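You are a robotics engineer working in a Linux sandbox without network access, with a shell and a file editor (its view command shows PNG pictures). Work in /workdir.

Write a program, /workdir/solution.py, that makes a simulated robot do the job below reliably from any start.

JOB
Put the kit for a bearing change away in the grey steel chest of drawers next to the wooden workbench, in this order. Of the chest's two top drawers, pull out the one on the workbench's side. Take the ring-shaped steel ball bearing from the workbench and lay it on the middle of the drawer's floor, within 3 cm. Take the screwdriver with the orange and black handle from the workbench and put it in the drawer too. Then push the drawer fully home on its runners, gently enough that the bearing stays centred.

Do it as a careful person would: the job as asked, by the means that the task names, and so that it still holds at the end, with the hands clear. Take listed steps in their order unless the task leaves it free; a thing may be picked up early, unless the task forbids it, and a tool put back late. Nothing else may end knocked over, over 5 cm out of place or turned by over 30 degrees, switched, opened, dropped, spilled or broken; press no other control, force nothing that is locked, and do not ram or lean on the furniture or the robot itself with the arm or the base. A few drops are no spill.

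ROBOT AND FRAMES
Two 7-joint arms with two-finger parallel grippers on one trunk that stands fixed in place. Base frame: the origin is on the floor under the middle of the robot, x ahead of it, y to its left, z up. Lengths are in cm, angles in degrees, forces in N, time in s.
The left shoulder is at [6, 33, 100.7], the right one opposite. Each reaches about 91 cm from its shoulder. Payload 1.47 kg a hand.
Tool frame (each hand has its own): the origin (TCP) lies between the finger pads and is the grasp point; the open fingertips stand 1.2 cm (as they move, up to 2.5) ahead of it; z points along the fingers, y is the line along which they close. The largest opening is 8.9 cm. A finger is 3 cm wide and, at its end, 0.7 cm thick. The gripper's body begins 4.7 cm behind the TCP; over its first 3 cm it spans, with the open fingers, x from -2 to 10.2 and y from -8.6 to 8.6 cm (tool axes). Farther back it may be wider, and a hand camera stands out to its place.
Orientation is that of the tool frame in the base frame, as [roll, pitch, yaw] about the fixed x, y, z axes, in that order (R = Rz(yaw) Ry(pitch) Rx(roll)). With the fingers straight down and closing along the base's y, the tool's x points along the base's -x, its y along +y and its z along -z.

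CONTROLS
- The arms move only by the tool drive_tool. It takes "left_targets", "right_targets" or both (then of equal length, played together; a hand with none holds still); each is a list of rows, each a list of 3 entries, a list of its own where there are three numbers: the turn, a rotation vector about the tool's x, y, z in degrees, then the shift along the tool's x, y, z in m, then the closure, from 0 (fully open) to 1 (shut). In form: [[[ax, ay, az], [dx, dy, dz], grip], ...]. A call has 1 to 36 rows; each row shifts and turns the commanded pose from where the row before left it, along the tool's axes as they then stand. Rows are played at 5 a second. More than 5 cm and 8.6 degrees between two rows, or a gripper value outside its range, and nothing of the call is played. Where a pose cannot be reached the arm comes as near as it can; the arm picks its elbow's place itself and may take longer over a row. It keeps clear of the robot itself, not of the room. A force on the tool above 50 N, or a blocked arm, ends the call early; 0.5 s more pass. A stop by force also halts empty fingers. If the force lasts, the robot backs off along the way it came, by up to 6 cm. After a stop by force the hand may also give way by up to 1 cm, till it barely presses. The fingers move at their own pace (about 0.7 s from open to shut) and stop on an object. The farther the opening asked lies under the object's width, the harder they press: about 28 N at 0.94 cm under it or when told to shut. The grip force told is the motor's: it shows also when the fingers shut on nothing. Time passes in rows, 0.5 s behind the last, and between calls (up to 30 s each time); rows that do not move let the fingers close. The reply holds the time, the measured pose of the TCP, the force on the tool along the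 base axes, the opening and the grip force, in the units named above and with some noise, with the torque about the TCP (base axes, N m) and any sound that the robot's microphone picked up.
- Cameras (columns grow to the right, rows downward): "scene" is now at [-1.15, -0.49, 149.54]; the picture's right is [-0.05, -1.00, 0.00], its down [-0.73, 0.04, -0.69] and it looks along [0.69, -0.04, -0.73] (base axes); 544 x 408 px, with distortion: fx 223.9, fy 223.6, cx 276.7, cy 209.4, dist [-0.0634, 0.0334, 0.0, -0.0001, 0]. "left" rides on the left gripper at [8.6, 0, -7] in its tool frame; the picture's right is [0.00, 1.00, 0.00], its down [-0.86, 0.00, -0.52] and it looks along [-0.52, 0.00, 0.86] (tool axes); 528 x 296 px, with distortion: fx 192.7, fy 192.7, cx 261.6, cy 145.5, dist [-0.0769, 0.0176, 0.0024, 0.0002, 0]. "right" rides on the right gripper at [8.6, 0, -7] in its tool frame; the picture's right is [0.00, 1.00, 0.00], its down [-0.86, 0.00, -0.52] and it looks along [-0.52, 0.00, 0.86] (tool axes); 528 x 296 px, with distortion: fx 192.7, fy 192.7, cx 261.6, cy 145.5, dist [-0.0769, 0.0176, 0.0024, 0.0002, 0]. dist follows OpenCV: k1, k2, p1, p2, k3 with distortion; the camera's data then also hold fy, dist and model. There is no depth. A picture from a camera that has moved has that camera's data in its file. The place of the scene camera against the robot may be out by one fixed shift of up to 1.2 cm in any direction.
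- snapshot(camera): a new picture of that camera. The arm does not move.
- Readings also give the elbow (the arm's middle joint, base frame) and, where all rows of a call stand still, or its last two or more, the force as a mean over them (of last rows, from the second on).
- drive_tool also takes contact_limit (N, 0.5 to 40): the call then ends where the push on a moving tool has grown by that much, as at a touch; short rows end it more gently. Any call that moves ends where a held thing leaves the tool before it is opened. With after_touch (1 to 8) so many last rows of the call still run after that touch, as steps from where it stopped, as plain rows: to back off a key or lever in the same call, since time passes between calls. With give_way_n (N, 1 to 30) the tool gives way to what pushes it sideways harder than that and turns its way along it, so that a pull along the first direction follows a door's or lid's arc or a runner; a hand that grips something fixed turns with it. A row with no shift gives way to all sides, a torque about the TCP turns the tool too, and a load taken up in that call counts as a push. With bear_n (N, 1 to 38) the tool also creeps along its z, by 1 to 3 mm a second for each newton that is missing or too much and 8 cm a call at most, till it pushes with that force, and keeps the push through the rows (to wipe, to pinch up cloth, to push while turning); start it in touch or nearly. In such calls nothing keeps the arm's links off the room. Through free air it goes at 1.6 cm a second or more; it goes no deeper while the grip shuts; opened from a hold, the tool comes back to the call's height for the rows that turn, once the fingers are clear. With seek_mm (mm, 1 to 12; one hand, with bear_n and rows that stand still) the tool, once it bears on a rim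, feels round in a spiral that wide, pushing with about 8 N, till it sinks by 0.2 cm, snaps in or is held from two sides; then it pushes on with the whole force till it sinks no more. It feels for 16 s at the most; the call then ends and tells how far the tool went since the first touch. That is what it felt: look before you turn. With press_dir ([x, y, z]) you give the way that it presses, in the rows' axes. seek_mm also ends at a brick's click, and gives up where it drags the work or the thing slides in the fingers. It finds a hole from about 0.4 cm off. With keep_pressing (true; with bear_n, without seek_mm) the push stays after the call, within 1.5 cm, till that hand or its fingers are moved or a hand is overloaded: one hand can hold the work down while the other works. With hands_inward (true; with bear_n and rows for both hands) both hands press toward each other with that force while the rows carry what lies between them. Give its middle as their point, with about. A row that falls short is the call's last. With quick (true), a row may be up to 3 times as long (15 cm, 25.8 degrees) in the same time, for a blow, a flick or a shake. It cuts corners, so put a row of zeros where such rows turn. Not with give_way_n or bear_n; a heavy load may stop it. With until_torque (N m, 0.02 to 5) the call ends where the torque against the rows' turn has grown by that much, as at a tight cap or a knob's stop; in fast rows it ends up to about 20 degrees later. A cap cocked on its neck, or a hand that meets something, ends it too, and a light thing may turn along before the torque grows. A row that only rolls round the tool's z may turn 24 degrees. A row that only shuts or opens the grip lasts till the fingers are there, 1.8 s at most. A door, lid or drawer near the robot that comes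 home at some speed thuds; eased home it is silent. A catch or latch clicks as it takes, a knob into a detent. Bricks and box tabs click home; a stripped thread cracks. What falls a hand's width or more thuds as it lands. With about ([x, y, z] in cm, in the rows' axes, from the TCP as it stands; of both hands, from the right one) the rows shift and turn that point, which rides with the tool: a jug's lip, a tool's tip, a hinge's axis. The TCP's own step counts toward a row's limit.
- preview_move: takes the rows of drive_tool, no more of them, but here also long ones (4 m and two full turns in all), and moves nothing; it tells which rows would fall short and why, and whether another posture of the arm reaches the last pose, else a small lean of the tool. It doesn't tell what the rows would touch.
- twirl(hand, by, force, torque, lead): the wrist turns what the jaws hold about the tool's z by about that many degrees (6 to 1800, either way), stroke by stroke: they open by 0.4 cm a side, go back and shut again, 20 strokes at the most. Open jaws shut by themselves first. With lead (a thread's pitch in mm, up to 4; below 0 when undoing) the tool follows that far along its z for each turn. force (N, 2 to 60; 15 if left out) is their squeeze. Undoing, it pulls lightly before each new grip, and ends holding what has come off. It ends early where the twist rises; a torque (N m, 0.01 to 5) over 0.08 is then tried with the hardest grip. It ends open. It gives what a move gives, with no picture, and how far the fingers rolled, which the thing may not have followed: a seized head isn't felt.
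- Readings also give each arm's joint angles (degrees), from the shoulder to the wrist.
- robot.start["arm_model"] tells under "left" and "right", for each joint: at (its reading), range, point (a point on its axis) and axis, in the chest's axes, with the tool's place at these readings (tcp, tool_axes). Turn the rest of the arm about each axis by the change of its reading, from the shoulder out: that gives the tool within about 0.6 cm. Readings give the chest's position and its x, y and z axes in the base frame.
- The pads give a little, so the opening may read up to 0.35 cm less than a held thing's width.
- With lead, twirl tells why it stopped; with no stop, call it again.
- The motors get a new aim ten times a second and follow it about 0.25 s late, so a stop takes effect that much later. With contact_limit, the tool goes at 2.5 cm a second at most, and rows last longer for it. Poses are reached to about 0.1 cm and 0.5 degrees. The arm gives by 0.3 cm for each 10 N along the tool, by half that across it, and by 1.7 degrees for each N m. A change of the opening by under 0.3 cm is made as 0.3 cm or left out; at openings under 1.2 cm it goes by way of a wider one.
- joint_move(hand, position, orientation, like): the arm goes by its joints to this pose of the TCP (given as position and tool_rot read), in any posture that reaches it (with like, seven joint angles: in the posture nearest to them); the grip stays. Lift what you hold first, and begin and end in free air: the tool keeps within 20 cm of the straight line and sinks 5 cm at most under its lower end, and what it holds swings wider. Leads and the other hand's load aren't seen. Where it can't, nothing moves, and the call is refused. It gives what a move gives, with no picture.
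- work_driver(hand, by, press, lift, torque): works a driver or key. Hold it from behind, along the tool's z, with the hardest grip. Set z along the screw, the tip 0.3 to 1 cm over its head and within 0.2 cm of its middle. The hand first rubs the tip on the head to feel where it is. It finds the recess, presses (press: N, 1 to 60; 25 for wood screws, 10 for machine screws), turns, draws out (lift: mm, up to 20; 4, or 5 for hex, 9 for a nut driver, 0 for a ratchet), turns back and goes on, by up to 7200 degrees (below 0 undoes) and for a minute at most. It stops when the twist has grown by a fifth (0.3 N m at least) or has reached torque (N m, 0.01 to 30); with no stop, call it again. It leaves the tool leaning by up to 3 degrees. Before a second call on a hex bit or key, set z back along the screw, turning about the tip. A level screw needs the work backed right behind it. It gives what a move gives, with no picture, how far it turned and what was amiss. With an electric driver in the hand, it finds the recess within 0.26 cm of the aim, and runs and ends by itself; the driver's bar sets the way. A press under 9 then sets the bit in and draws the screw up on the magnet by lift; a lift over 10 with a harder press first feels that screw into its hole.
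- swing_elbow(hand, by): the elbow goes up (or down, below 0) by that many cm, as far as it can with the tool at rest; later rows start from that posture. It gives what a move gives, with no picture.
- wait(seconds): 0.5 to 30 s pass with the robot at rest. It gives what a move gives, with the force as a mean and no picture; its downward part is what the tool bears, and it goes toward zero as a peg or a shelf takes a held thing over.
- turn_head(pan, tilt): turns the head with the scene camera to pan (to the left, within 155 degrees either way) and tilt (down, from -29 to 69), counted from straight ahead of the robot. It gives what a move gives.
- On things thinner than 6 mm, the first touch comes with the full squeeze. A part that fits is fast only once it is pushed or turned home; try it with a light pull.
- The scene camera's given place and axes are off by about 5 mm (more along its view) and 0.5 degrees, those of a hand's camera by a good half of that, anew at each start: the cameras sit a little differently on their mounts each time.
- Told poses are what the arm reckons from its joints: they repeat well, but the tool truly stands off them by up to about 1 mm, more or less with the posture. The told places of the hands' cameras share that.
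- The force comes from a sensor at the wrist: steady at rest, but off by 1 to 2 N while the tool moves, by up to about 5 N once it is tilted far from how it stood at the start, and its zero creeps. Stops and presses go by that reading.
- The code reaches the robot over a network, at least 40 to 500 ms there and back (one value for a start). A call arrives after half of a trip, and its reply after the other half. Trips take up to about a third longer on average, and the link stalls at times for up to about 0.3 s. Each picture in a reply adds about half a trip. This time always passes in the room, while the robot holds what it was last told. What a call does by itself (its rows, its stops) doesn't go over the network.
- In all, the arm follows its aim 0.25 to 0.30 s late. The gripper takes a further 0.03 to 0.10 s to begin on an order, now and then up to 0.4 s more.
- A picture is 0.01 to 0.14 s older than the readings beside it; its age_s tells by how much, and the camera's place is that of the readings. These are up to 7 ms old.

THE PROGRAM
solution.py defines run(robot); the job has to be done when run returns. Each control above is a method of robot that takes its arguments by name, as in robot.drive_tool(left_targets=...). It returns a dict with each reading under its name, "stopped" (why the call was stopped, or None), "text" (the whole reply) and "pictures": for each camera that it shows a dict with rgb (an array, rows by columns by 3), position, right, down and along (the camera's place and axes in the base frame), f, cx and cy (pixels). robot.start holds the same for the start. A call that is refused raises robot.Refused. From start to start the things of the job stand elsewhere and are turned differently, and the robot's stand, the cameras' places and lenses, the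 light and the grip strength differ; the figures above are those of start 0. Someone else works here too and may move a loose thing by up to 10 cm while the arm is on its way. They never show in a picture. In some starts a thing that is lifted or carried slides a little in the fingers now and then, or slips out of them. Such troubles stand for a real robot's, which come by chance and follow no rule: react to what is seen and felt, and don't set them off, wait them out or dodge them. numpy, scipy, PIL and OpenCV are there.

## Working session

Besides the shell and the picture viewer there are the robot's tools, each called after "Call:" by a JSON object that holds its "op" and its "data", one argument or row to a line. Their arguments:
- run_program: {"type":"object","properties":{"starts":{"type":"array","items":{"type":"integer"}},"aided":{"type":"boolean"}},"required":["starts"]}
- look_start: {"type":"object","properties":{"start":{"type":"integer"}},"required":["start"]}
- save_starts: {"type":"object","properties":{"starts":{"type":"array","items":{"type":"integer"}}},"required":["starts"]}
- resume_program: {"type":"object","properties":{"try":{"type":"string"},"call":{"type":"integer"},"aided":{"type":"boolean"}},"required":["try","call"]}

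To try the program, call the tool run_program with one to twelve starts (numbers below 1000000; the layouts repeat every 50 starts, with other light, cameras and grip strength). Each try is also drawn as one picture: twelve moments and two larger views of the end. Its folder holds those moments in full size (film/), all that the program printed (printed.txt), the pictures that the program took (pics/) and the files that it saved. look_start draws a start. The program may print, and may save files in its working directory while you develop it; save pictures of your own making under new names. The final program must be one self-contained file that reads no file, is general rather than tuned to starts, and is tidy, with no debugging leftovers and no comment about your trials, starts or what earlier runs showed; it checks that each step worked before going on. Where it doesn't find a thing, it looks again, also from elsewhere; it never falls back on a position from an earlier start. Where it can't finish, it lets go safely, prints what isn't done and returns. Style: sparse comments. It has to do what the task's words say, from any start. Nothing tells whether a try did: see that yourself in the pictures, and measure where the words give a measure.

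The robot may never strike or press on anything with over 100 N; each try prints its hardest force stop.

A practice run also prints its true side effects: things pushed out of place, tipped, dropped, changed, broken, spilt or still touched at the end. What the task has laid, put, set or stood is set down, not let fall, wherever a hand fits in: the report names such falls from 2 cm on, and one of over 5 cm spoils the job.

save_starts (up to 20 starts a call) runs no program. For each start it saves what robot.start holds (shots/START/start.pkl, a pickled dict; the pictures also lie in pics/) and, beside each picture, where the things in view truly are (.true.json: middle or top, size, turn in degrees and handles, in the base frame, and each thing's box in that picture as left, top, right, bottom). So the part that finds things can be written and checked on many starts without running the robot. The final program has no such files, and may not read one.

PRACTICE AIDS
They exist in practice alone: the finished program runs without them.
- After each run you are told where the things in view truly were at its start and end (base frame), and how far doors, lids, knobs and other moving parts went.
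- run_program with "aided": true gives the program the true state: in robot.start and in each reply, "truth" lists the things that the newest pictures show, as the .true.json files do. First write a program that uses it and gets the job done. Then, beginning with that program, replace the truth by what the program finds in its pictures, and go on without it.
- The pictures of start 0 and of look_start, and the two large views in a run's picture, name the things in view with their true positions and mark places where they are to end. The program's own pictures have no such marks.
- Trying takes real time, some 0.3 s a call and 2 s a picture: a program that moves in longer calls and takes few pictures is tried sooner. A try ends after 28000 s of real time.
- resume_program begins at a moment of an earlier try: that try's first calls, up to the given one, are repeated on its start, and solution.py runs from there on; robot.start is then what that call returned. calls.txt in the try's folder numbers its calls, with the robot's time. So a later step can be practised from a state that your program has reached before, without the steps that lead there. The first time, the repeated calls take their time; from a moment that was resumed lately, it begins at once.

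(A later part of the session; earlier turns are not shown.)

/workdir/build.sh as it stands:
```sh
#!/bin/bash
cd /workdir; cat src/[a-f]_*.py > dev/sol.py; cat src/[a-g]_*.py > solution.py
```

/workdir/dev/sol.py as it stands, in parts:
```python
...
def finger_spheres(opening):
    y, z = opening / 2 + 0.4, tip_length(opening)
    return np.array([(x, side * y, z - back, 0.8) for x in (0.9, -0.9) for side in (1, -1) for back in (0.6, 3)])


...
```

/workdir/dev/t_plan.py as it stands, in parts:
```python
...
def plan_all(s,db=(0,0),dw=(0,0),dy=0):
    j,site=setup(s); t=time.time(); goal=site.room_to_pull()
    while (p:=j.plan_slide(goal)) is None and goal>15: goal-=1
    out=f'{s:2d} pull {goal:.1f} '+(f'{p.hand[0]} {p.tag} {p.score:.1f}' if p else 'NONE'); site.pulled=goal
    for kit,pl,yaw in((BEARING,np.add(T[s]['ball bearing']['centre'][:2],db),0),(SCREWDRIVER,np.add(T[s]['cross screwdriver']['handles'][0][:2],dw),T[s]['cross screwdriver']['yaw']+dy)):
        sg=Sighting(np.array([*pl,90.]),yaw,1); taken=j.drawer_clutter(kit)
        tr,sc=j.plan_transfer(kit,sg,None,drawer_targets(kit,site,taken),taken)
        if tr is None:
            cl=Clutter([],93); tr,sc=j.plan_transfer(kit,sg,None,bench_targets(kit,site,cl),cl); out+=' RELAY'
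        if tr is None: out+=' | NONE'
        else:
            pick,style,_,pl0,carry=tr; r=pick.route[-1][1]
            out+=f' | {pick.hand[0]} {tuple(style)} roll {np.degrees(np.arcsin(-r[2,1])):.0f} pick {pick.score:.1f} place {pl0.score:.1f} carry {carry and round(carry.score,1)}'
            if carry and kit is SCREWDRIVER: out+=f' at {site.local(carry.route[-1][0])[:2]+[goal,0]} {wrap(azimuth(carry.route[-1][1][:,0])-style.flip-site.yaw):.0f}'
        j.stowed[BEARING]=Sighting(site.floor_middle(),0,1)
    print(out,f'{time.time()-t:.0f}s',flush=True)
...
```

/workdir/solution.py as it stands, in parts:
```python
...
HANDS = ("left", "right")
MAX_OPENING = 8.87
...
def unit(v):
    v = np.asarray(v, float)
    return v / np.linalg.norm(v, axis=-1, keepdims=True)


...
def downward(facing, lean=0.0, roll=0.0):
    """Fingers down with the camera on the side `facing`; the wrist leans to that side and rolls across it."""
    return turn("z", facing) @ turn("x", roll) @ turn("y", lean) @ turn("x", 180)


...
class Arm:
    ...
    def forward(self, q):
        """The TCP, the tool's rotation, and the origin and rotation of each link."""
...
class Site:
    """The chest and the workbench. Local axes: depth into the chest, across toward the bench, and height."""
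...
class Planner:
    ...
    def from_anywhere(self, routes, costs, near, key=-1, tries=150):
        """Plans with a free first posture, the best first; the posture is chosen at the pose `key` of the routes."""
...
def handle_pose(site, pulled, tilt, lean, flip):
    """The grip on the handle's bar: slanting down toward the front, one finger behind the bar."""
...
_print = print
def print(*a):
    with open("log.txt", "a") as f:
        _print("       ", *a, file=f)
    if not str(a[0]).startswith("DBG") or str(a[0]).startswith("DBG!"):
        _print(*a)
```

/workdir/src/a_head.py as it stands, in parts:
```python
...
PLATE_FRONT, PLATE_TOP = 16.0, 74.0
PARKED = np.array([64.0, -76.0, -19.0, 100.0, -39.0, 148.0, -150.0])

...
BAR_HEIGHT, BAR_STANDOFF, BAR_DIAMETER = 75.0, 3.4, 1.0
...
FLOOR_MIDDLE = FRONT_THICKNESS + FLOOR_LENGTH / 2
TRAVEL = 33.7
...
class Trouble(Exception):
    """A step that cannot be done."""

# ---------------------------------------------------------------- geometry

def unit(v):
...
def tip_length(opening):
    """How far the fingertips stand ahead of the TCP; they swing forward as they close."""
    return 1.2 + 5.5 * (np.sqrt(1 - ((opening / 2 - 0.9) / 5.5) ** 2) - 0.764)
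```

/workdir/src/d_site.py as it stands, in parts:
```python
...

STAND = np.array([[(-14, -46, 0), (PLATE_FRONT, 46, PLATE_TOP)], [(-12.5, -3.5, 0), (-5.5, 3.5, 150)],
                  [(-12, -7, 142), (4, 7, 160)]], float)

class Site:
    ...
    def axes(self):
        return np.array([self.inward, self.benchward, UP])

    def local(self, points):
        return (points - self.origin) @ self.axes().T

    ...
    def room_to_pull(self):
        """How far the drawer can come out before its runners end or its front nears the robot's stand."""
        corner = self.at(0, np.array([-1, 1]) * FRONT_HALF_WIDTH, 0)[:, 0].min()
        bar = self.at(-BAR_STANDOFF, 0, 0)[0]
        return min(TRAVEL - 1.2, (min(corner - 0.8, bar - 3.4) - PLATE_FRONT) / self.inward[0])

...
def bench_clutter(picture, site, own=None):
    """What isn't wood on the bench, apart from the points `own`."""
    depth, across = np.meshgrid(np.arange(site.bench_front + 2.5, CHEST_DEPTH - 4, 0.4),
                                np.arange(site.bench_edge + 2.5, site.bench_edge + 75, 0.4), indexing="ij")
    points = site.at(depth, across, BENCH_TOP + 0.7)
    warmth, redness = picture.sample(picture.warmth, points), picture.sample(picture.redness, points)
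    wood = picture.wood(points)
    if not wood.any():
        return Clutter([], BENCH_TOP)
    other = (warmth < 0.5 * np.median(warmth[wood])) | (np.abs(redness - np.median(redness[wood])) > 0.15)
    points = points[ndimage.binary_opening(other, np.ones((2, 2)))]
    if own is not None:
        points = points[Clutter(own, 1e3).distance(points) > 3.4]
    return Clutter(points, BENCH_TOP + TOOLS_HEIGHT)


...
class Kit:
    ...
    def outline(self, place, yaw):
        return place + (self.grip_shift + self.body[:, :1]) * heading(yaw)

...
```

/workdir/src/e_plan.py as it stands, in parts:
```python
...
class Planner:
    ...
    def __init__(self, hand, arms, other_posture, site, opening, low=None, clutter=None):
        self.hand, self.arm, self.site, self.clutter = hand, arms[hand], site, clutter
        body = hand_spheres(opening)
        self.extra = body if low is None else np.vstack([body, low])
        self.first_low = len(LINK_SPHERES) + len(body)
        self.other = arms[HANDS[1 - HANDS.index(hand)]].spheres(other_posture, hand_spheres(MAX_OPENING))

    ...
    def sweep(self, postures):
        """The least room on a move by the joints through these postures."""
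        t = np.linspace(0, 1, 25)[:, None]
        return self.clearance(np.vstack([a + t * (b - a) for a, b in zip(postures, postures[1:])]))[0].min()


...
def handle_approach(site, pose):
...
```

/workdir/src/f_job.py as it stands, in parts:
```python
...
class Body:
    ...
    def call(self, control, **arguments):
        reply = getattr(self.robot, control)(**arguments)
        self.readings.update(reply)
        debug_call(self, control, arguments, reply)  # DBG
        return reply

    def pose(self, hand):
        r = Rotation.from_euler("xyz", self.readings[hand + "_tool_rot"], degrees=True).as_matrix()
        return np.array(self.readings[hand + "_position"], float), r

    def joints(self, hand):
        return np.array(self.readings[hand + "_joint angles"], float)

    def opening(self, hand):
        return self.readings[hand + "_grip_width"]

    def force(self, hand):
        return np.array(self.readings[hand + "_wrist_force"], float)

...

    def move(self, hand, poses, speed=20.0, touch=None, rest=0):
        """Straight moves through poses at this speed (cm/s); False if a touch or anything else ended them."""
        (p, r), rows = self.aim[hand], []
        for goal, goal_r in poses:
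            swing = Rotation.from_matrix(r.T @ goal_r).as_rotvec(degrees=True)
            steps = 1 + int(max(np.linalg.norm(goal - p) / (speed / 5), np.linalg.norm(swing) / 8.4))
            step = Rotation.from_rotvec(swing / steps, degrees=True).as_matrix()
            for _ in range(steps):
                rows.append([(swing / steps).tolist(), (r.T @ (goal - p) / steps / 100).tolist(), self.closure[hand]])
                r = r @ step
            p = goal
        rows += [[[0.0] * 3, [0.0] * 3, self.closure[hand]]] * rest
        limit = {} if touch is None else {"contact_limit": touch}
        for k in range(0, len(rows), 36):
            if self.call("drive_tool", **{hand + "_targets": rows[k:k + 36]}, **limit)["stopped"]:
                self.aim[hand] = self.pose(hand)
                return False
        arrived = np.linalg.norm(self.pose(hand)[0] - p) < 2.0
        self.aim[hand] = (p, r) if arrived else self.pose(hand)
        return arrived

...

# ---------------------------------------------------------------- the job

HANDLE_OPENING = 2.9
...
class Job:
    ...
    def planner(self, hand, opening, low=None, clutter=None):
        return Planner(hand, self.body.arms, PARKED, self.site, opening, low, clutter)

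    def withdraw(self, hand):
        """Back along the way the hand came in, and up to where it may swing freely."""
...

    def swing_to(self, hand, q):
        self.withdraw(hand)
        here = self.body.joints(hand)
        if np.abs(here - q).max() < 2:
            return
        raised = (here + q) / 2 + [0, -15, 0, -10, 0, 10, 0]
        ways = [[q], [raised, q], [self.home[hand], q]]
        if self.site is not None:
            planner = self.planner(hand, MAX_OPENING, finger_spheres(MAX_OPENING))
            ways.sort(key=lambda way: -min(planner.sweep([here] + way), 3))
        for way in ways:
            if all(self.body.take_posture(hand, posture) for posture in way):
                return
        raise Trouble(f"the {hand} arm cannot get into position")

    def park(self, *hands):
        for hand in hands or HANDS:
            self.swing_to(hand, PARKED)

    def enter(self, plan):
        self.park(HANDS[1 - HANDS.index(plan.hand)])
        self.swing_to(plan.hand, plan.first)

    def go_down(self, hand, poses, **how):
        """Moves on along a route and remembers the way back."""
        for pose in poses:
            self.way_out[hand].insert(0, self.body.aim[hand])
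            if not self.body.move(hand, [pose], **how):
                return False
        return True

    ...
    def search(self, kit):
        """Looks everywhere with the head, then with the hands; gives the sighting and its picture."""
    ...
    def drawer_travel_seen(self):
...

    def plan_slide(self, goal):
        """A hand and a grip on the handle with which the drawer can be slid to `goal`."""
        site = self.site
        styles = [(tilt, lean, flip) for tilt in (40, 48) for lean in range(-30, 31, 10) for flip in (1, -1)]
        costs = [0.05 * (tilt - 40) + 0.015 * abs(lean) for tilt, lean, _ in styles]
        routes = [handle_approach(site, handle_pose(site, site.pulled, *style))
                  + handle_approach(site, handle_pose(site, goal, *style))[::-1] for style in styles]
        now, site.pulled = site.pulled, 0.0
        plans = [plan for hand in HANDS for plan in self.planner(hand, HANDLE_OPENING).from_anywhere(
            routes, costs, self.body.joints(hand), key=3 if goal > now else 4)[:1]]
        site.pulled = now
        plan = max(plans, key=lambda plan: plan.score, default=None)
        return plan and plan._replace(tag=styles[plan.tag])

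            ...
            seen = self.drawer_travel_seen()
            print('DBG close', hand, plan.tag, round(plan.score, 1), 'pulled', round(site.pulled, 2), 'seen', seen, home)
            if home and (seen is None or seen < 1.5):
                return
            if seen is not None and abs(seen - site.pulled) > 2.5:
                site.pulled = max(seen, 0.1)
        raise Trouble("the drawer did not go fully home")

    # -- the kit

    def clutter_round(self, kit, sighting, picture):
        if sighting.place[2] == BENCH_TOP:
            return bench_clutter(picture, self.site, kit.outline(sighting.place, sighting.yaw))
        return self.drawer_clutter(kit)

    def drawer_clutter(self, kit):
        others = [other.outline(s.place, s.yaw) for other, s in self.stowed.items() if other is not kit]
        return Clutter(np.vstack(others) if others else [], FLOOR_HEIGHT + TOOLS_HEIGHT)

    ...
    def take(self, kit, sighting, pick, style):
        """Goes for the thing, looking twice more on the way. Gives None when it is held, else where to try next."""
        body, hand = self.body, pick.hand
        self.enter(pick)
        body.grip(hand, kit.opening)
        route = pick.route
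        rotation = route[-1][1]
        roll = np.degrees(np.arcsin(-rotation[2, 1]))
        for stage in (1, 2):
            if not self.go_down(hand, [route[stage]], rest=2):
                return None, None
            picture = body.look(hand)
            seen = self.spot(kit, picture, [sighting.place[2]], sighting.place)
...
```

```bash
cd /workdir && python3 - <<'EOF'
def sub(f,a,b,cnt=1):
    s=open(f).read(); assert a in s,(f,a); open(f,'w').write(s.replace(a,b,cnt))
s=open('src/f_job.py').read()
a=s.index('    def move(self, hand, poses'); b=s.index('# ---------------------------------------------------------------- the job')
s=s[:a]+'''    def rows(self, hand, poses, length, angle):
        """Rows for straight moves through the poses, each with the pose where it ends."""
        (p, r), rows = self.aim[hand], []
        for goal, goal_r in poses:
            swing = Rotation.from_matrix(r.T @ goal_r).as_rotvec(degrees=True)
            steps = 1 + int(max(np.linalg.norm(goal - p) / length, np.linalg.norm(swing) / angle))
            shift, step = (goal - p) / steps, Rotation.from_rotvec(swing / steps, degrees=True).as_matrix()
            for _ in range(steps):
                row = [(swing / steps).tolist(), (r.T @ shift / 100).tolist(), self.closure[hand]]
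                p, r = p + shift, r @ step
                rows.append((row, (p, r)))
        return rows

    def can_follow(self, hand, poses):
        rows = [row for row, _ in self.rows(hand, poses, 400, 360)]
        return "fall short" not in self.robot.preview_move(**{hand + "_targets": rows})["text"]

    def move(self, hand, poses, speed=20.0, touch=None, rest=0, loaded=False):
        """Straight moves through poses at this speed (cm/s); False if a touch or anything else ended them.

        A loaded hand lags behind its aim, which is then no sign of having fallen short.
        """
        rows = self.rows(hand, poses, speed / 5, 8.4)
        rows += [([[0.0] * 3, [0.0] * 3, self.closure[hand]], rows[-1][1] if rows else self.aim[hand])] * rest
        limit = {} if touch is None else {"contact_limit": touch}
        for k in range(0, len(rows), 36):
            part = rows[k:k + 36]
            reply = self.call("drive_tool", **{hand + "_targets": [row for row, _ in part]}, **limit)
            if reply["stopped"] or "out of reach" in reply["text"]:
                self.aim[hand] = self.pose(hand)
                return False
            self.aim[hand] = part[-1][1]
        miss = np.linalg.norm(self.pose(hand)[0] - self.aim[hand][0])
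        if miss > 0.3 and not loaded:
            self.aim[hand] = self.pose(hand)
        return loaded or miss < 2.0

    def shift(self, hand, by, **how):
        p, r = self.aim[hand]
        return self.move(hand, [(p + by, r)], **how)

    def grip(self, hand, opening):
        self.closure[hand] = float(np.clip(1 - opening / MAX_OPENING, 0, 1))
        self.move(hand, [], rest=3)

    def take_posture(self, hand, goal):
        """Goes by the joints, in stages short enough for the arm to keep to the postures asked."""
        for _ in range(12):
            here = self.joints(hand)
            stages = np.ceil(np.abs(goal - here).max() / 42 + 1e-6)
            q = here + (goal - here) / stages
            p, r = self.arms[hand].forward(q)[:2]
            try:
                reply = self.call("joint_move", hand=hand, position=p.tolist(), like=q.tolist(),
                                  orientation=Rotation.from_matrix(r).as_euler("xyz", degrees=True).tolist())
            except self.robot.Refused as reason:
                print('DBG! refused', np.round(self.joints(hand)), np.round(q), reason)
                return False
            self.aim[hand] = self.pose(hand) if reply["stopped"] else (p, r)
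            if np.abs(self.joints(hand) - q).max() > 10: print('DBG! posture', here.round(), q.round(), self.joints(hand).round())
            if reply["stopped"] or stages == 1:
                return not reply["stopped"] and np.abs(self.joints(hand) - goal).max() < 20
        return False


'''+s[b:]
open('src/f_job.py','w').write(s)
EOF
./build.sh
cat >> solution.py <<'EOF'


def run(robot):
    import re
    np.set_printoptions(precision=1, suppress=True, linewidth=200)
    job = Job(robot); body = job.body
    job.park()
    job.site = site = Site(np.array([200., 45, 0]), -1); site.bench_front = -23; site.bench_edge = 30
    def prev(hand, poses, tag):
        rows = [row for row, _ in body.rows(hand, poses, 400, 360)]
        t = robot.preview_move(**{hand + "_targets": rows})["text"]
        m = re.search(r"row (\d+): (.*?); short by ([\d.]+)", t)
        out = ''
        if m:
            k = int(m.group(1)) - 1
            a = poses[k - 1][0] if k else body.aim[hand][0]
            end = poses[k][0] - float(m.group(3)) * unit(poses[k][0] - a)
            out = f"{m.group(2)} row {k} end {end}"
        _print(tag, hand, out or t[:60], body.joints(hand).round())
    for hand in HANDS:
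        for tilt in (32, 40):
            for lean in ((0, 10, 20, 30) if hand == 'right' else (-20, 0, 20)):
                for flip in (1, -1):
                    site.origin = np.array([49.8, 25, 0])
                    p, r = handle_pose(site, 0, tilt, lean, flip)
                    route = [(p * [1, 1, 0] + [-6, 0, 103], r), (p - [6, 0, 0], r), (p - [22, 0, 0], r)]
                    site.origin = np.array([200, 25, 0])
                    plans = job.planner(hand, 2.9).from_anywhere([route], [0], body.joints(hand))
                    if not plans:
                        _print('none', hand, tilt, lean, flip); continue
                    job.swing_to(hand, plans[0].first)
                    for w in (2.9, 1.0):
                        body.grip(hand, w)
                        for dy in (-5, 0, 5):
                            prev(hand, [(route[1][0] + [0, dy, 0], r), (p + [-36, dy, 0], r)], f"t{tilt} l{lean} f{flip} w{w} dy{dy}")
        job.park(hand)
    hand = 'right'
    for facing in (0, 180, 90):
        r = downward(facing)
        plans = job.planner(hand, 2.9).from_anywhere([[(np.array([40., 0, 103]), r)]], [0], body.joints(hand))
        job.swing_to(hand, plans[0].first)
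        for y in (-10, 0, 10, 18):
            for z in (103, 85):
                prev(hand, [(np.array([35., y, z]), r), (np.array([-5., y, z]), r)], f"facing {facing} y{y} z{z}")
        for x in (12, 16, 18, 20, 22):
            prev(hand, [(np.array([x, 5., 90]), r), (np.array([x, 5., 60]), r)], f"facing {facing} down x{x}")
EOF
```

```text
(no output)
```

Call:
{"op": "run_program", "data": {
  "starts": [22],
  "aided": true
}}

```text
start 22: the program ran to its end; ended at 198 s after 211 calls; force stops 0; side effects: none; picture: runs/010_start22/film.png
truly, at the start (base frame, cm): spares chest pull wheel drawer middle [84.9, 25.0, 75.2], slid to 0.0 (shut 0.0, open 33.7); ball bearing middle [54.3, -18.8, 90.6], turned 105.0 degrees; cross screwdriver middle [63.1, -28.7, 91.5], turned 180.0 degrees
truly, at the end (base frame, cm): spares chest pull wheel drawer middle [84.9, 25.0, 75.2], slid to 0.0 (shut 0.0, open 33.7); ball bearing middle [54.3, -18.8, 90.6], turned 105.0 degrees; cross screwdriver middle [63.1, -28.7, 91.5], turned 180.0 degrees
truly, parts that move: spares chest pull wheel drawer slides from 0 (shut) to 337 (open) mm: 0 at the start, 0 to 0 on the way, 0 at the end
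y10 z103 right the arm would meet the robot's body row 1 end [ -3.  10. 103.] [ -34.   -4.   76.  108.    4.   74. -139.]
facing 180 y10 z85 right every row is in reach [ -34.   -4.   76.  108.    4.   74. -139.]
facing 180 y18 z103 right every row is in reach [ -34.   -4.   76.  108.    4.   74. -139.]
facing 180 y18 z85 right every row is in reach [ -34.   -4.   76.  108.    4.   74. -139.]
facing 180 down x12 right the arm would meet the robot's body row 1 end [12.  5. 77.] [ -34.   -4.   76.  108.    4.   74. -139.]
facing 180 down x16 right the arm would meet the robot's body row 1 end [16.  5. 77.] [ -34.   -4.   76.  108.    4.   74. -139.]
facing 180 down x18 right the arm would meet the robot's body row 1 end [18.   5.  69.9] [ -34.   -4.   76.  108.    4.   74. -139.]
facing 180 down x20 right the arm would meet the robot's body row 1 end [20.  5. 68.] [ -34.   -4.   76.  108.    4.   74. -139.]
facing 180 down x22 right the arm would meet the robot's body row 1 end [22.  5. 68.] [ -34.   -4.   76.  108.    4.   74. -139.]
facing 90 y-10 z103 right every row is in reach [-56. -39.  78. 105.  38.  86. -75.]
facing 90 y-10 z85 right every row is in reach [-56. -39.  78. 105.  38.  86. -75.]
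facing 90 y0 z103 right the arm would meet the robot's body row 1 end [ -1.   0. 103.] [-56. -39.  78. 105.  38.  86. -75.]
facing 90 y0 z85 right the arm would meet the robot's body row 1 end [-1.5  0.  85. ] [-56. -39.  78. 105.  38.  86. -75.]
facing 90 y10 z103 right the arm would meet the robot's body row 1 end [ -4.6  10.  103. ] [-56. -39.  78. 105.  38.  86. -75.]
facing 90 y10 z85 right every row is in reach [-56. -39.  78. 105.  38.  86. -75.]
facing 90 y18 z103 right every row is in reach [-56. -39.  78. 105.  38.  86. -75.]
facing 90 y18 z85 right the arm would meet the other arm row 1 end [12.8 18.  85. ] [-56. -39.  78. 105.  38.  86. -75.]
facing 90 down x12 right the arm would meet the robot's body row 1 end [12.  5. 77.] [-56. -39.  78. 105.  38.  86. -75.]
facing 90 down x16 right the arm would meet the robot's body row 1 end [16.  5. 78.] [-56. -39.  78. 105.  38.  86. -75.]
facing 90 down x18 right the arm would meet the robot's body row 1 end [18.   5.  76.1] [-56. -39.  78. 105.  38.  86. -75.]
facing 90 down x20 right the arm would meet the robot's body row 1 end [20.   5.  71.2] [-56. -39.  78. 105.  38.  86. -75.]
facing 90 down x22 right the arm would meet the robot's body row 1 end [22.   5.  70.1] [-56. -39.  78. 105.  38.  86. -75.]
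```

```bash
cd /workdir/runs/010_start22; sed -e 's/the arm would meet //' printed.txt | cut -c1-130 | grep -v "w2.9 dy-5\|w2.9 dy5" | head -150
```

```text
DBG! posture [  68.  -55.  -24.  104.  -27.  125. -143.] [  64.  -76.  -19.  100.  -39.  148. -150.] [  41.  -68.  -26.  104.  -35
DBG! posture [  62.  -50.  -21.  107.  -24.  118. -145.] [  64.  -76.  -19.  100.  -39.  148. -150.] [  41.  -68.  -26.  104.  -35
none left 32 -20 1
none left 32 -20 -1
none left 32 0 1
none left 32 0 -1
none left 32 20 1
none left 32 20 -1
none left 40 -20 1
none left 40 -20 -1
none left 40 0 1
none left 40 0 -1
none left 40 20 1
t40 l20 f-1 w2.9 dy0 left the robot's body row 1 end [23.5 23.7 75.6] [ 67. -46. -22. 152. -62.  75. -13.]
t40 l20 f-1 w1.0 dy-5 left the robot's body row 1 end [17.7 18.7 75.6] [ 67. -46. -22. 152. -62.  75. -13.]
t40 l20 f-1 w1.0 dy0 left the robot's body row 1 end [17.7 23.7 75.6] [ 67. -46. -22. 152. -62.  75. -13.]
t40 l20 f-1 w1.0 dy5 left joint 4 at its end (1 is at the shoulder) row 1 end [28.2 28.7 75.6] [ 67. -46. -22. 152. -62.  75. -13.
none right 32 0 1
none right 32 0 -1
t32 l10 f1 w2.9 dy0 right the robot's body row 1 end [19.9 24.4 75.7] [ 81.  21. -18.  90. -23.  48. -15.]
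t32 l10 f1 w1.0 dy-5 right the robot's body row 1 end [17.6 19.4 75.7] [ 81.  21. -18.  90. -23.  48. -15.]
t32 l10 f1 w1.0 dy0 right the robot's body row 1 end [19.9 24.4 75.7] [ 81.  21. -18.  90. -23.  48. -15.]
t32 l10 f1 w1.0 dy5 right the other arm row 1 end [26.2 29.4 75.7] [ 81.  21. -18.  90. -23.  48. -15.]
none right 32 10 -1
t32 l20 f1 w2.9 dy0 right the robot's body row 1 end [20.  23.7 75.6] [ 71.  15. -10. 102. -26.  33. -15.]
t32 l20 f1 w1.0 dy-5 right the robot's body row 1 end [17.7 18.7 75.6] [ 71.  15. -10. 102. -26.  33. -15.]
t32 l20 f1 w1.0 dy0 right the robot's body row 1 end [20.  23.7 75.6] [ 71.  15. -10. 102. -26.  33. -15.]
t32 l20 f1 w1.0 dy5 right the robot's body row 1 end [20.8 28.7 75.6] [ 71.  15. -10. 102. -26.  33. -15.]
t32 l20 f-1 w2.9 dy0 right the robot's body row 1 end [18.8 23.7 75.6] [   2.   50.   89.   97.  -86.   70. -171.]
t32 l20 f-1 w1.0 dy-5 right the robot's body row 1 end [17.7 18.7 75.6] [   2.   50.   89.   97.  -86.   70. -171.]
t32 l20 f-1 w1.0 dy0 right the robot's body row 1 end [17.7 23.7 75.6] [   2.   50.   89.   97.  -86.   70. -171.]
t32 l20 f-1 w1.0 dy5 right the robot's body row 1 end [20.5 28.7 75.6] [   2.   50.   89.   97.  -86.   70. -171.]
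t32 l30 f1 w2.9 dy0 right the robot's body row 1 end [18.8 23.1 75.6] [ -5.  35.  79. 106. -75.  42.   9.]
t32 l30 f1 w1.0 dy-5 right the robot's body row 1 end [17.6 18.1 75.6] [ -5.  35.  79. 106. -75.  42.   9.]
t32 l30 f1 w1.0 dy0 right the robot's body row 1 end [18.3 23.1 75.6] [ -5.  35.  79. 106. -75.  42.   9.]
t32 l30 f1 w1.0 dy5 right the robot's body row 1 end [21.1 28.1 75.6] [ -5.  35.  79. 106. -75.  42.   9.]
t32 l30 f-1 w2.9 dy0 right the robot's body row 1 end [18.8 23.1 75.6] [  93.   42.  -62.   68. -135.  -47.  -64.]
t32 l30 f-1 w1.0 dy-5 right the robot's body row 1 end [17.6 18.1 75.6] [  93.   42.  -62.   68. -135.  -47.  -64.]
t32 l30 f-1 w1.0 dy0 right the robot's body row 1 end [17.6 23.1 75.6] [  93.   42.  -62.   68. -135.  -47.  -64.]
t32 l30 f-1 w1.0 dy5 right the robot's body row 1 end [20.  28.1 75.6] [  93.   42.  -62.   68. -135.  -47.  -64.]
none right 40 0 1
none right 40 0 -1
t40 l10 f1 w2.9 dy0 right the robot's body row 1 end [20.8 24.4 75.6] [ 84.  20. -20.  94. -36.  45.  -6.]
t40 l10 f1 w1.0 dy-5 right the robot's body row 1 end [17.7 19.4 75.6] [ 84.  20. -20.  94. -36.  45.  -6.]
t40 l10 f1 w1.0 dy0 right the robot's body row 1 end [20.8 24.4 75.6] [ 84.  20. -20.  94. -36.  45.  -6.]
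t40 l10 f1 w1.0 dy5 right the other arm row 1 end [28.8 29.4 75.6] [ 84.  20. -20.  94. -36.  45.  -6.]
t40 l10 f-1 w2.9 dy0 right the robot's body row 1 end [18.8 24.4 75.6] [  16.   44.   78.   90.  -85.   78. -169.]
t40 l10 f-1 w1.0 dy-5 right the robot's body row 1 end [17.7 19.4 75.6] [  16.   44.   78.   90.  -85.   78. -169.]
t40 l10 f-1 w1.0 dy0 right the robot's body row 1 end [18.8 24.4 75.6] [  16.   44.   78.   90.  -85.   78. -169.]
t40 l10 f-1 w1.0 dy5 right the other arm row 1 end [29.  29.4 75.6] [  16.   44.   78.   90.  -85.   78. -169.]
t40 l20 f1 w2.9 dy0 right the robot's body row 1 end [21.2 23.7 75.6] [ 78.  14. -16. 105. -41.  30.  -4.]
t40 l20 f1 w1.0 dy-5 right the robot's body row 1 end [17.7 18.7 75.6] [ 78.  14. -16. 105. -41.  30.  -4.]
t40 l20 f1 w1.0 dy0 right the robot's body row 1 end [21.1 23.7 75.6] [ 78.  14. -16. 105. -41.  30.  -4.]
t40 l20 f1 w1.0 dy5 right the robot's body row 1 end [21.9 28.7 75.6] [ 78.  14. -16. 105. -41.  30.  -4.]
t40 l20 f-1 w2.9 dy0 right the robot's body row 1 end [19.9 23.7 75.6] [   6.   34.   74.  101.  -80.   56. -167.]
t40 l20 f-1 w1.0 dy-5 right the robot's body row 1 end [17.7 18.7 75.6] [   6.   34.   74.  101.  -80.   56. -167.]
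t40 l20 f-1 w1.0 dy0 right the robot's body row 1 end [17.7 23.7 75.6] [   6.   34.   74.  101.  -80.   56. -167.]
t40 l20 f-1 w1.0 dy5 right the robot's body row 1 end [21.8 28.7 75.6] [   6.   34.   74.  101.  -80.   56. -167.]
t40 l30 f1 w2.9 dy0 right the robot's body row 1 end [23.8 23.1 75.5] [  8.  19.  57. 109. -72.  28.  13.]
t40 l30 f1 w1.0 dy-5 right the robot's body row 1 end [22.5 18.1 75.5] [  8.  19.  57. 109. -72.  28.  13.]
t40 l30 f1 w1.0 dy0 right the robot's body row 1 end [22.5 23.1 75.5] [  8.  19.  57. 109. -72.  28.  13.]
t40 l30 f1 w1.0 dy5 right the robot's body row 1 end [22.5 28.1 75.5] [  8.  19.  57. 109. -72.  28.  13.]
t40 l30 f-1 w2.9 dy0 right the robot's body row 1 end [23.8 23.1 75.5] [ 105.   44.  -73.   78. -130.  -39.  -71.]
t40 l30 f-1 w1.0 dy-5 right the robot's body row 1 end [22.7 18.1 75.5] [ 105.   44.  -73.   78. -130.  -39.  -71.]
t40 l30 f-1 w1.0 dy0 right the robot's body row 1 end [22.7 23.1 75.5] [ 105.   44.  -73.   78. -130.  -39.  -71.]
t40 l30 f-1 w1.0 dy5 right the robot's body row 1 end [22.7 28.1 75.5] [ 105.   44.  -73.   78. -130.  -39.  -71.]
facing 0 y-10 z103 right every row is in reach [-59. -46.  76. 104.  44.  90.  11.]
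facing 0 y-10 z85 right every row is in reach [-59. -46.  76. 104.  44.  90.  11.]
facing 0 y0 z103 right the robot's body row 1 end [ -1.   0. 103.] [-59. -46.  76. 104.  44.  90.  11.]
facing 0 y0 z85 right the robot's body row 1 end [-1.8  0.  85. ] [-59. -46.  76. 104.  44.  90.  11.]
facing 0 y10 z103 right the robot's body row 1 end [ -4.5  10.  103. ] [-59. -46.  76. 104.  44.  90.  11.]
facing 0 y10 z85 right every row is in reach [-59. -46.  76. 104.  44.  90.  11.]
facing 0 y18 z103 right every row is in reach [-59. -46.  76. 104.  44.  90.  11.]
facing 0 y18 z85 right every row is in reach [-59. -46.  76. 104.  44.  90.  11.]
facing 0 down x12 right the robot's body row 1 end [12.  5. 77.] [-59. -46.  76. 104.  44.  90.  11.]
facing 0 down x16 right the robot's body row 1 end [16.  5. 77.] [-59. -46.  76. 104.  44.  90.  11.]
facing 0 down x18 right the robot's body row 1 end [18.   5.  69.6] [-59. -46.  76. 104.  44.  90.  11.]
facing 0 down x20 right the robot's body row 1 end [20.   5.  66.4] [-59. -46.  76. 104.  44.  90.  11.]
facing 0 down x22 right every row is in reach [-59. -46.  76. 104.  44.  90.  11.]
facing 180 y-10 z103 right every row is in reach [ -34.   -4.   76.  108.    4.   74. -139.]
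facing 180 y-10 z85 right every row is in reach [ -34.   -4.   76.  108.    4.   74. -139.]
facing 180 y0 z103 right the robot's body row 1 end [  3.6   0.  103. ] [ -34.   -4.   76.  108.    4.   74. -139.]
facing 180 y0 z85 right the robot's body row 1 end [ 3.6  0.  85. ] [ -34.   -4.   76.  108.    4.   74. -139.]
facing 180 y10 z103 right the robot's body row 1 end [ -3.  10. 103.] [ -34.   -4.   76.  108.    4.   74. -139.]
facing 180 y10 z85 right every row is in reach [ -34.   -4.   76.  108.    4.   74. -139.]
facing 180 y18 z103 right every row is in reach [ -34.   -4.   76.  108.    4.   74. -139.]
facing 180 y18 z85 right every row is in reach [ -34.   -4.   76.  108.    4.   74. -139.]
facing 180 down x12 right the robot's body row 1 end [12.  5. 77.] [ -34.   -4.   76.  108.    4.   74. -139.]
facing 180 down x16 right the robot's body row 1 end [16.  5. 77.] [ -34.   -4.   76.  108.    4.   74. -139.]
facing 180 down x18 right the robot's body row 1 end [18.   5.  69.9] [ -34.   -4.   76.  108.    4.   74. -139.]
facing 180 down x20 right the robot's body row 1 end [20.  5. 68.] [ -34.   -4.   76.  108.    4.   74. -139.]
facing 180 down x22 right the robot's body row 1 end [22.  5. 68.] [ -34.   -4.   76.  108.    4.   74. -139.]
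facing 90 y-10 z103 right every row is in reach [-56. -39.  78. 105.  38.  86. -75.]
facing 90 y-10 z85 right every row is in reach [-56. -39.  78. 105.  38.  86. -75.]
facing 90 y0 z103 right the robot's body row 1 end [ -1.   0. 103.] [-56. -39.  78. 105.  38.  86. -75.]
facing 90 y0 z85 right the robot's body row 1 end [-1.5  0.  85. ] [-56. -39.  78. 105.  38.  86. -75.]
facing 90 y10 z103 right the robot's body row 1 end [ -4.6  10.  103. ] [-56. -39.  78. 105.  38.  86. -75.]
facing 90 y10 z85 right every row is in reach [-56. -39.  78. 105.  38.  86. -75.]
facing 90 y18 z103 right every row is in reach [-56. -39.  78. 105.  38.  86. -75.]
facing 90 y18 z85 right the other arm row 1 end [12.8 18.  85. ] [-56. -39.  78. 105.  38.  86. -75.]
facing 90 down x12 right the robot's body row 1 end [12.  5. 77.] [-56. -39.  78. 105.  38.  86. -75.]
facing 90 down x16 right the robot's body row 1 end [16.  5. 78.] [-56. -39.  78. 105.  38.  86. -75.]
facing 90 down x18 right the robot's body row 1 end [18.   5.  76.1] [-56. -39.  78. 105.  38.  86. -75.]
facing 90 down x20 right the robot's body row 1 end [20.   5.  71.2] [-56. -39.  78. 105.  38.  86. -75.]
facing 90 down x22 right the robot's body row 1 end [22.   5.  70.1] [-56. -39.  78. 105.  38.  86. -75.]
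```

```bash
cd /workdir && grep -c "DBG! posture" runs/010_start22/printed.txt; grep -c joint_move runs/010_start22/log.txt; python3 - <<'EOF'
def sub(f,a,b,cnt=1):
    s=open(f).read(); assert a in s,(f,a); open(f,'w').write(s.replace(a,b,cnt))
sub('src/a_head.py','148.0, -150.0])','145.0, -115.0])')
sub('src/d_site.py','STAND = np.array([[(-14, -46, 0), (PLATE_FRONT, 46, PLATE_TOP)], [(-12.5, -3.5, 0), (-5.5, 3.5, 150)],\n                  [(-12, -7, 142), (4, 7, 160)]], float)',
'STAND = np.array([[(-14, -46, 0), (PLATE_FRONT + 0.8, 46, PLATE_TOP + 0.8)], [(-13, -4.5, 0), (-4.5, 4.5, 150)],\n                  [(-12, -7, 142), (4, 7, 160)]], float)')
sub('src/d_site.py','min(TRAVEL - 1.2, (min','min(TRAVEL - 2.5, (min')
s=open('src/f_job.py').read()
a=s.index('    def plan_slide(self'); b=s.index('    # -- the kit')
s=s[:a]+'''    def plan_slide(self, goal, barred):
        """A hand and a grip on the handle with which the drawer can be slid to `goal`."""
        site = self.site
        styles = [(tilt, lean, flip) for tilt in (32, 40) for lean in range(-30, 31, 10) for flip in (1, -1)]
        costs = [0.012 * abs(lean) for _, lean, _ in styles]
        routes = [handle_approach(site, handle_pose(site, site.pulled, *style))
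                  + handle_approach(site, handle_pose(site, goal, *style))[::-1] for style in styles]
        now, site.pulled = site.pulled, 0.0
        plans = [plan._replace(tag=styles[plan.tag]) for hand in HANDS for plan in self.planner(hand, HANDLE_OPENING)
                 .from_anywhere(routes, costs, self.body.joints(hand), key=3 if goal > now else 4, tries=300)]
        site.pulled = now
        return max((plan for plan in plans if (plan.hand, plan.tag) not in barred),
                   key=lambda plan: plan.score, default=None)

    def enter_for_slide(self, goal):
        """Brings a hand above the handle, in a posture from which the robot itself finds the whole slide in reach."""
        barred = []
        while len(barred) < 5 and (plan := self.plan_slide(goal, barred)):
            if self.enter(plan):
                self.body.grip(plan.hand, HANDLE_OPENING)
                if self.body.can_follow(plan.hand, plan.route[1:5]):
                    return plan
            print('DBG! barred', plan.hand, plan.tag, plan.score)
            barred.append((plan.hand, plan.tag))
        return None

    def take_handle(self, plan):
        body, site, hand = self.body, self.site, plan.hand
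        if not self.go_down(hand, plan.route[1:3]):
            return False
        p, r = plan.route[3]
        if site.pulled == 0:
            # A fingertip feels for the shut drawer's face, which fixes its depth.
            if self.go_down(hand, [(p - 1.2 * r[:, 2], r)], touch=6) and not body.move(
                    hand, [(p + 2.5 * r[:, 2], r)], speed=1.0, touch=4):
                toward = np.abs(site.inward @ r)
                corner = toward @ [1.5, HANDLE_OPENING / 2 + 0.7, tip_length(HANDLE_OPENING)]
                error = site.local(body.pose(hand)[0])[0] + corner
                print('DBG! face', plan.tag, round(error, 2), site.origin + error * site.inward)
                if abs(error) < 1.1:
                    site.origin = site.origin + error * site.inward
            body.move(hand, [handle_pose(site, 0, *plan.tag)], speed=2.5)
        else:
            self.go_down(hand, [(p, r)], touch=8)
        body.grip(hand, 0)
        return self.holds_bar(hand)

    def holds_bar(self, hand):
        return abs(self.body.opening(hand) - BAR_DIAMETER) < 0.45

    def let_go_of_handle(self, hand):
        self.body.grip(hand, HANDLE_OPENING)
        self.way_out[hand] = handle_approach(self.site, self.body.pose(hand))[-2::-1]
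        self.withdraw(hand)

    def slide(self, hand, by, speed):
        """Moves the held drawer outward by so much, checking the hold on the way. False if it ended early."""
        body, site = self.body, self.site
        parts = int(np.ceil(abs(by) / 8))
        for _ in range(parts):
            start = body.pose(hand)[0]
            free = body.shift(hand, -by / parts * site.inward, speed=speed, loaded=True)
            if not self.holds_bar(hand):
                return False
            site.pulled += (start - body.pose(hand)[0]) @ site.inward
            print('DBG slide', round(by, 2), round(site.pulled, 2), np.round(site.axes() @ body.force(hand), 1), body.opening(hand))
            if not free:
                return False
        return True

    def check_travel(self):
        """Trusts the hand's reckoning of the drawer's travel unless the head sees otherwise."""
        seen = self.drawer_travel_seen()
        print('DBG! travel', round(self.site.pulled, 2), 'seen', seen)
        if seen is not None and abs(seen - self.site.pulled) > 2.5:
            self.site.pulled = seen
        if self.site.pulled < 1.2:
            self.site.pulled = 0.0

    def open_drawer(self):
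        site = self.site
        goal = site.room_to_pull()
        for _ in range(4):
            while (plan := self.enter_for_slide(goal)) is None:
                goal -= 1.0
                if goal < FLOOR_MIDDLE - 3:
                    raise Trouble("no arm can pull the drawer out")
            print('DBG! open', plan.hand, plan.tag, round(plan.score, 1), 'goal', round(goal, 1))
            if self.take_handle(plan):
                way = goal - site.pulled
                past_catch = min(way, 5.0)
                if self.slide(plan.hand, past_catch, 2.0):
                    self.slide(plan.hand, way - past_catch, 7.0)
            self.let_go_of_handle(plan.hand)
            self.check_travel()
            if site.pulled > min(goal - 1.0, 26.0):
                return
        raise Trouble("the drawer did not come out")

    def close_drawer(self):
        body, site = self.body, self.site
        for _ in range(4):
            plan = self.enter_for_slide(0.0)
            if plan is None:
                raise Trouble("no arm can push the drawer home")
            hand, home = plan.hand, False
            print('DBG! close', plan.hand, plan.tag, round(plan.score, 1))
            if self.take_handle(plan):
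                idle = body.force(hand)
                free = self.slide(hand, min(3.0 - site.pulled, 0), 5.0)
                for _ in range(40):
                    push = (idle - body.force(hand)) @ site.inward
                    print('DBG push', round(push, 1), round(site.pulled, 2))
                    home = free and site.pulled < 0.2 and push > 25
                    if home or not free or push > 40:
                        break
                    free = self.slide(hand, -0.25, 1.0)
                body.move(hand, [body.pose(hand)], speed=2.0)
            self.let_go_of_handle(hand)
            self.check_travel()
            if home and site.pulled == 0:
                return
        raise Trouble("the drawer did not go fully home")

'''+s[b:]
a=s.index('    def swing_to(self'); b=s.index('    def go_down(')
s=s[:a]+'''    def swing_to(self, hand, q):
        """False if the arm ends in a posture unlike q."""
        self.withdraw(hand)
        here = self.body.joints(hand)
        if np.abs(here - q).max() < 2:
            return True
        raised = (here + q) / 2 + [0, -15, 0, -10, 0, 10, 0]
        ways = [[q], [raised, q], [self.home[hand], q]]
        if self.site is not None:
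            planner = self.planner(hand, MAX_OPENING, finger_spheres(MAX_OPENING))
            ways.sort(key=lambda way: -min(planner.sweep([here] + way), 3))
            print('DBG sweep', [round(planner.sweep([here] + way), 1) for way in ways])
        for way in ways:
            for posture in way:
                reached = self.body.take_posture(hand, posture)
            if reached:
                return True
        return False

    def park(self, *hands):
        for hand in hands or HANDS:
            if np.linalg.norm(self.body.pose(hand)[0] - self.body.arms[hand].forward(PARKED)[0]) > 2:
                self.swing_to(hand, PARKED)

    def enter(self, plan):
        self.park(other(plan.hand))
        return self.swing_to(plan.hand, plan.first)

'''+s[b:]
s=s.replace("return not reply[\"stopped\"] and np.abs(self.joints(hand) - goal).max() < 20","return not reply[\"stopped\"] and np.abs(self.joints(hand) - goal).max() < 12")
s=s.replace('''        self.enter(pick)
        body.grip(hand, kit.opening)''','''        if not self.enter(pick):
            return None, None
        body.grip(hand, kit.opening)''')
s=s.replace('''        others = [other.outline(s.place, s.yaw) for other, s in self.stowed.items() if other is not kit]''','''        others = [thing.outline(s.place, s.yaw) for thing, s in self.stowed.items() if thing is not kit]''')
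open('src/f_job.py','w').write(s)
sub('src/e_plan.py','arms[HANDS[1 - HANDS.index(hand)]]','arms[other(hand)]')
sub('src/a_head.py','''# ---------------------------------------------------------------- geometry
''','''def other(hand):
    return HANDS[1 - HANDS.index(hand)]


# ---------------------------------------------------------------- geometry
''')
sub('src/d_site.py','''    other = (warmth < 0.5 * np.median(warmth[wood])) | (np.abs(redness - np.median(redness[wood])) > 0.15)
    points = points[ndimage.binary_opening(other, np.ones((2, 2)))]''','''    foreign = (warmth < 0.5 * np.median(warmth[wood])) | (np.abs(redness - np.median(redness[wood])) > 0.15)
    points = points[ndimage.binary_opening(foreign, np.ones((2, 2)))]''')
sub('dev/t_plan.py','j.plan_slide(goal)','j.plan_slide(goal,[])')
EOF
./build.sh; cd dev; export OMP_NUM_THREADS=1 OPENBLAS_NUM_THREADS=1; (python3 t_plan.py 0 3 12 1 33 & python3 t_plan.py 22 27 45 2 10; wait)
```

```text
2
76
 0 pull 27.0 r (32, 30, 1) -3.1 | r (10, 0) roll -0 pick -0.5 place -0.9 carry -0.4 | r (13, 0) roll -0 pick -0.8 place -1.4 carry -1.2 at [21.  8.] 150 3s
22 pull 31.2 l (40, 30, -1) -1.4 | l (-10, 0) roll -0 pick -0.6 place -0.2 carry -0.0 | r (0, 0) roll -0 pick -0.5 place -1.6 carry -1.2 at [14.  8.] 0 3s
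27 pull 31.2 l (32, -10, 1) -2.0 | l (0, 0) roll -0 pick -0.5 place -0.2 carry -0.0 | r (0, 0) roll -0 pick -0.3 place -3.6 carry -2.7 at [13. 10.] 90 4s
 3 pull 27.0 r (32, 30, -1) -4.0 | l (10, 0) roll -0 pick -0.6 place -0.5 carry -0.3 | r (0, 0) roll -0 pick -0.4 place -1.3 carry -1.1 at [20.  8.] -180 5s
45 pull 22.0 l (40, 0, 1) -0.6 | r (24, 0) roll -0 pick -1.3 place -2.0 carry -1.7 | r (-26, 0) roll -18 pick -4.3 place -2.3 carry -2.3 at [13.  0.] -56 4s
12 pull 22.0 l (40, 0, 1) -0.6 | r (24, 0) roll -0 pick -1.3 place -2.0 carry -1.7 | r (26, 0) roll -0 pick -1.7 place -1.7 carry -1.5 at [17. 10.] 120 3s
 1 pull 31.2 r (32, 30, 1) -3.1 | l (0, 0) roll -0 pick -0.4 place -0.2 carry -0.0 | r (0, 0) roll -0 pick -0.3 place -1.0 carry -0.8 at [14.  8.] 0 4s
 2 pull 31.2 r (32, 10, 1) -1.9 | r (0, 0) roll -0 pick -0.3 place -0.6 carry -0.1 | r (0, 0) roll -0 pick -0.5 place -1.0 carry -0.8 at [14.  8.] 0 7s
10 pull 31.2 r (32, 30, -1) -3.7 | l (0, 0) roll -0 pick -0.4 place -0.3 carry -0.0 | r (0, 0) roll -0 pick -0.4 place -1.1 carry -0.8 at [14.  8.] 0 3s
33 pull 27.0 r (32, 10, 1) -1.9 | r (10, 0) roll -0 pick -0.5 place -0.6 carry -0.4 | r (0, 0) roll -0 pick -0.4 place -0.9 carry -0.8 at [10. -8.] 0 6s
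```

Call:
{"op": "run_program", "data": {
  "starts": [1],
  "aided": true
}}

```text
start 1: the program ran to its end; ended at 252 s after 132 calls; force stops 0; side effects: fitter screwdriver on the floor; picture: runs/011_start1/film.png
truly, at the start (base frame, cm): spares chest pull wheel drawer middle [69.9, 25.0, 75.2], slid to 0.0 (shut 0.0, open 33.7); ball bearing middle [41.8, -10.5, 90.6], turned 123.0 degrees; cross screwdriver middle [58.6, -26.6, 91.5], turned 27.0 degrees
truly, at the end (base frame, cm): spares chest pull wheel drawer middle [38.5, 25.0, 75.2], slid to 31.35 (shut 0.0, open 33.7); ball bearing middle [46.4, 24.5, 70.0], turned 107.0 degrees; spares chest pull wheel drawer tray top [46.7, 25.0, 69.4], turned -90.0 degrees; cross screwdriver middle [16.5, -47.1, 0.8], turned 93.0 degrees; spanner middle [79.1, -40.0, 90.4], turned -90.0 degrees; adjustable spanner middle [47.1, -50.0, 90.8], turned -5.0 degrees; hex key middle [55.0, -65.0, 90.2], turned -70.0 degrees; seal jaw middle [75.0, -77.0, 92.0], turned -96.0 degrees; rubber mallet middle [55.0, -80.0, 92.9], turned 0.0 degrees; cartridge heater middle [82.9, -77.6, 90.6], turned -96.0 degrees
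truly, parts that move: spares chest pull wheel drawer slides from 0 (shut) to 337 (open) mm: 0 at the start, 0 to 313.5 on the way, 313.5 at the end; spares chest relay drawer slides from 0 (shut) to 337 (open) mm: 0 at the start, 0 to 0 on the way, 0 at the end; spares chest coding foil reel drawer slides from 0 (shut) to 337 (open) mm: 0 at the start, 0 to 0 on the way, 0 at the end
DBG! posture [  64.  -57.  -23.  110.  -27.  119. -126.] [  64.  -76.  -19.  100.  -39.  145. -115.] [  39.  -67.  -27.  104.  -33.  130. -137.]
DBG! posture [  57.  -46.  -16.  101.  -21.  119. -129.] [  64.  -76.  -19.  100.  -39.  145. -115.] [  39.  -66.  -27.  104.  -33.  130. -137.]
DBG! open right (32, 30, 1) -3.1 goal 31.2
DBG! face (32, 30, 1) -0.46 [54.36 24.5   0.  ]
DBG! posture [ 54. -29.   8. 118. -39.  63. -35.] [ 59. -52.  -6. 109. -39. 104. -75.] [ 33. -52.   0. 111. -26.  94. -88.]
DBG! travel 31.39 seen 29.400000000000027
DBG! posture [ 74. -41. -45. 102. -17. 122. -85.] [  64.  -76.  -19.  100.  -39.  145. -115.] [   8.  -53.  -28.  107.  -22.  117. -161.]
DBG! posture [ 82. -40. -59.  94.  -7. 121. -68.] [ 73. -58. -39.  97. -23. 133. -92.] [  58.  -48.  -40.   98.  -18.  128. -106.]
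DBG! posture [  58.  -48.  -40.   98.  -18.  128. -106.] [  64.  -76.  -19.  100.  -39.  145. -115.] [   8.  -53.  -28.  107.  -22.  117. -161.]
DBG! posture [  58.  -46.  -17.  101.  -21.  119. -129.] [  64.  -76.  -19.  100.  -39.  145. -115.] [  39.  -67.  -27.  104.  -33.  130. -138.]
DBG! posture [  63.  -76.  -20.  100.  -39.  144. -116.] [  79.  -72.  -31.  118.  -40.  123. -115.] [  65.  -64.  -32.  120.  -35.  114. -125.]
DBG! posture [  92.  -66.  -43.  136.  -39.  100. -117.] [  78.  -71.  -31.  118.  -39.  122. -116.] [  66.  -65.  -32.  120.  -34.  115. -125.]
Stopped: the screwdriver was not found. Not done: put the screwdriver in; push the drawer home.
```

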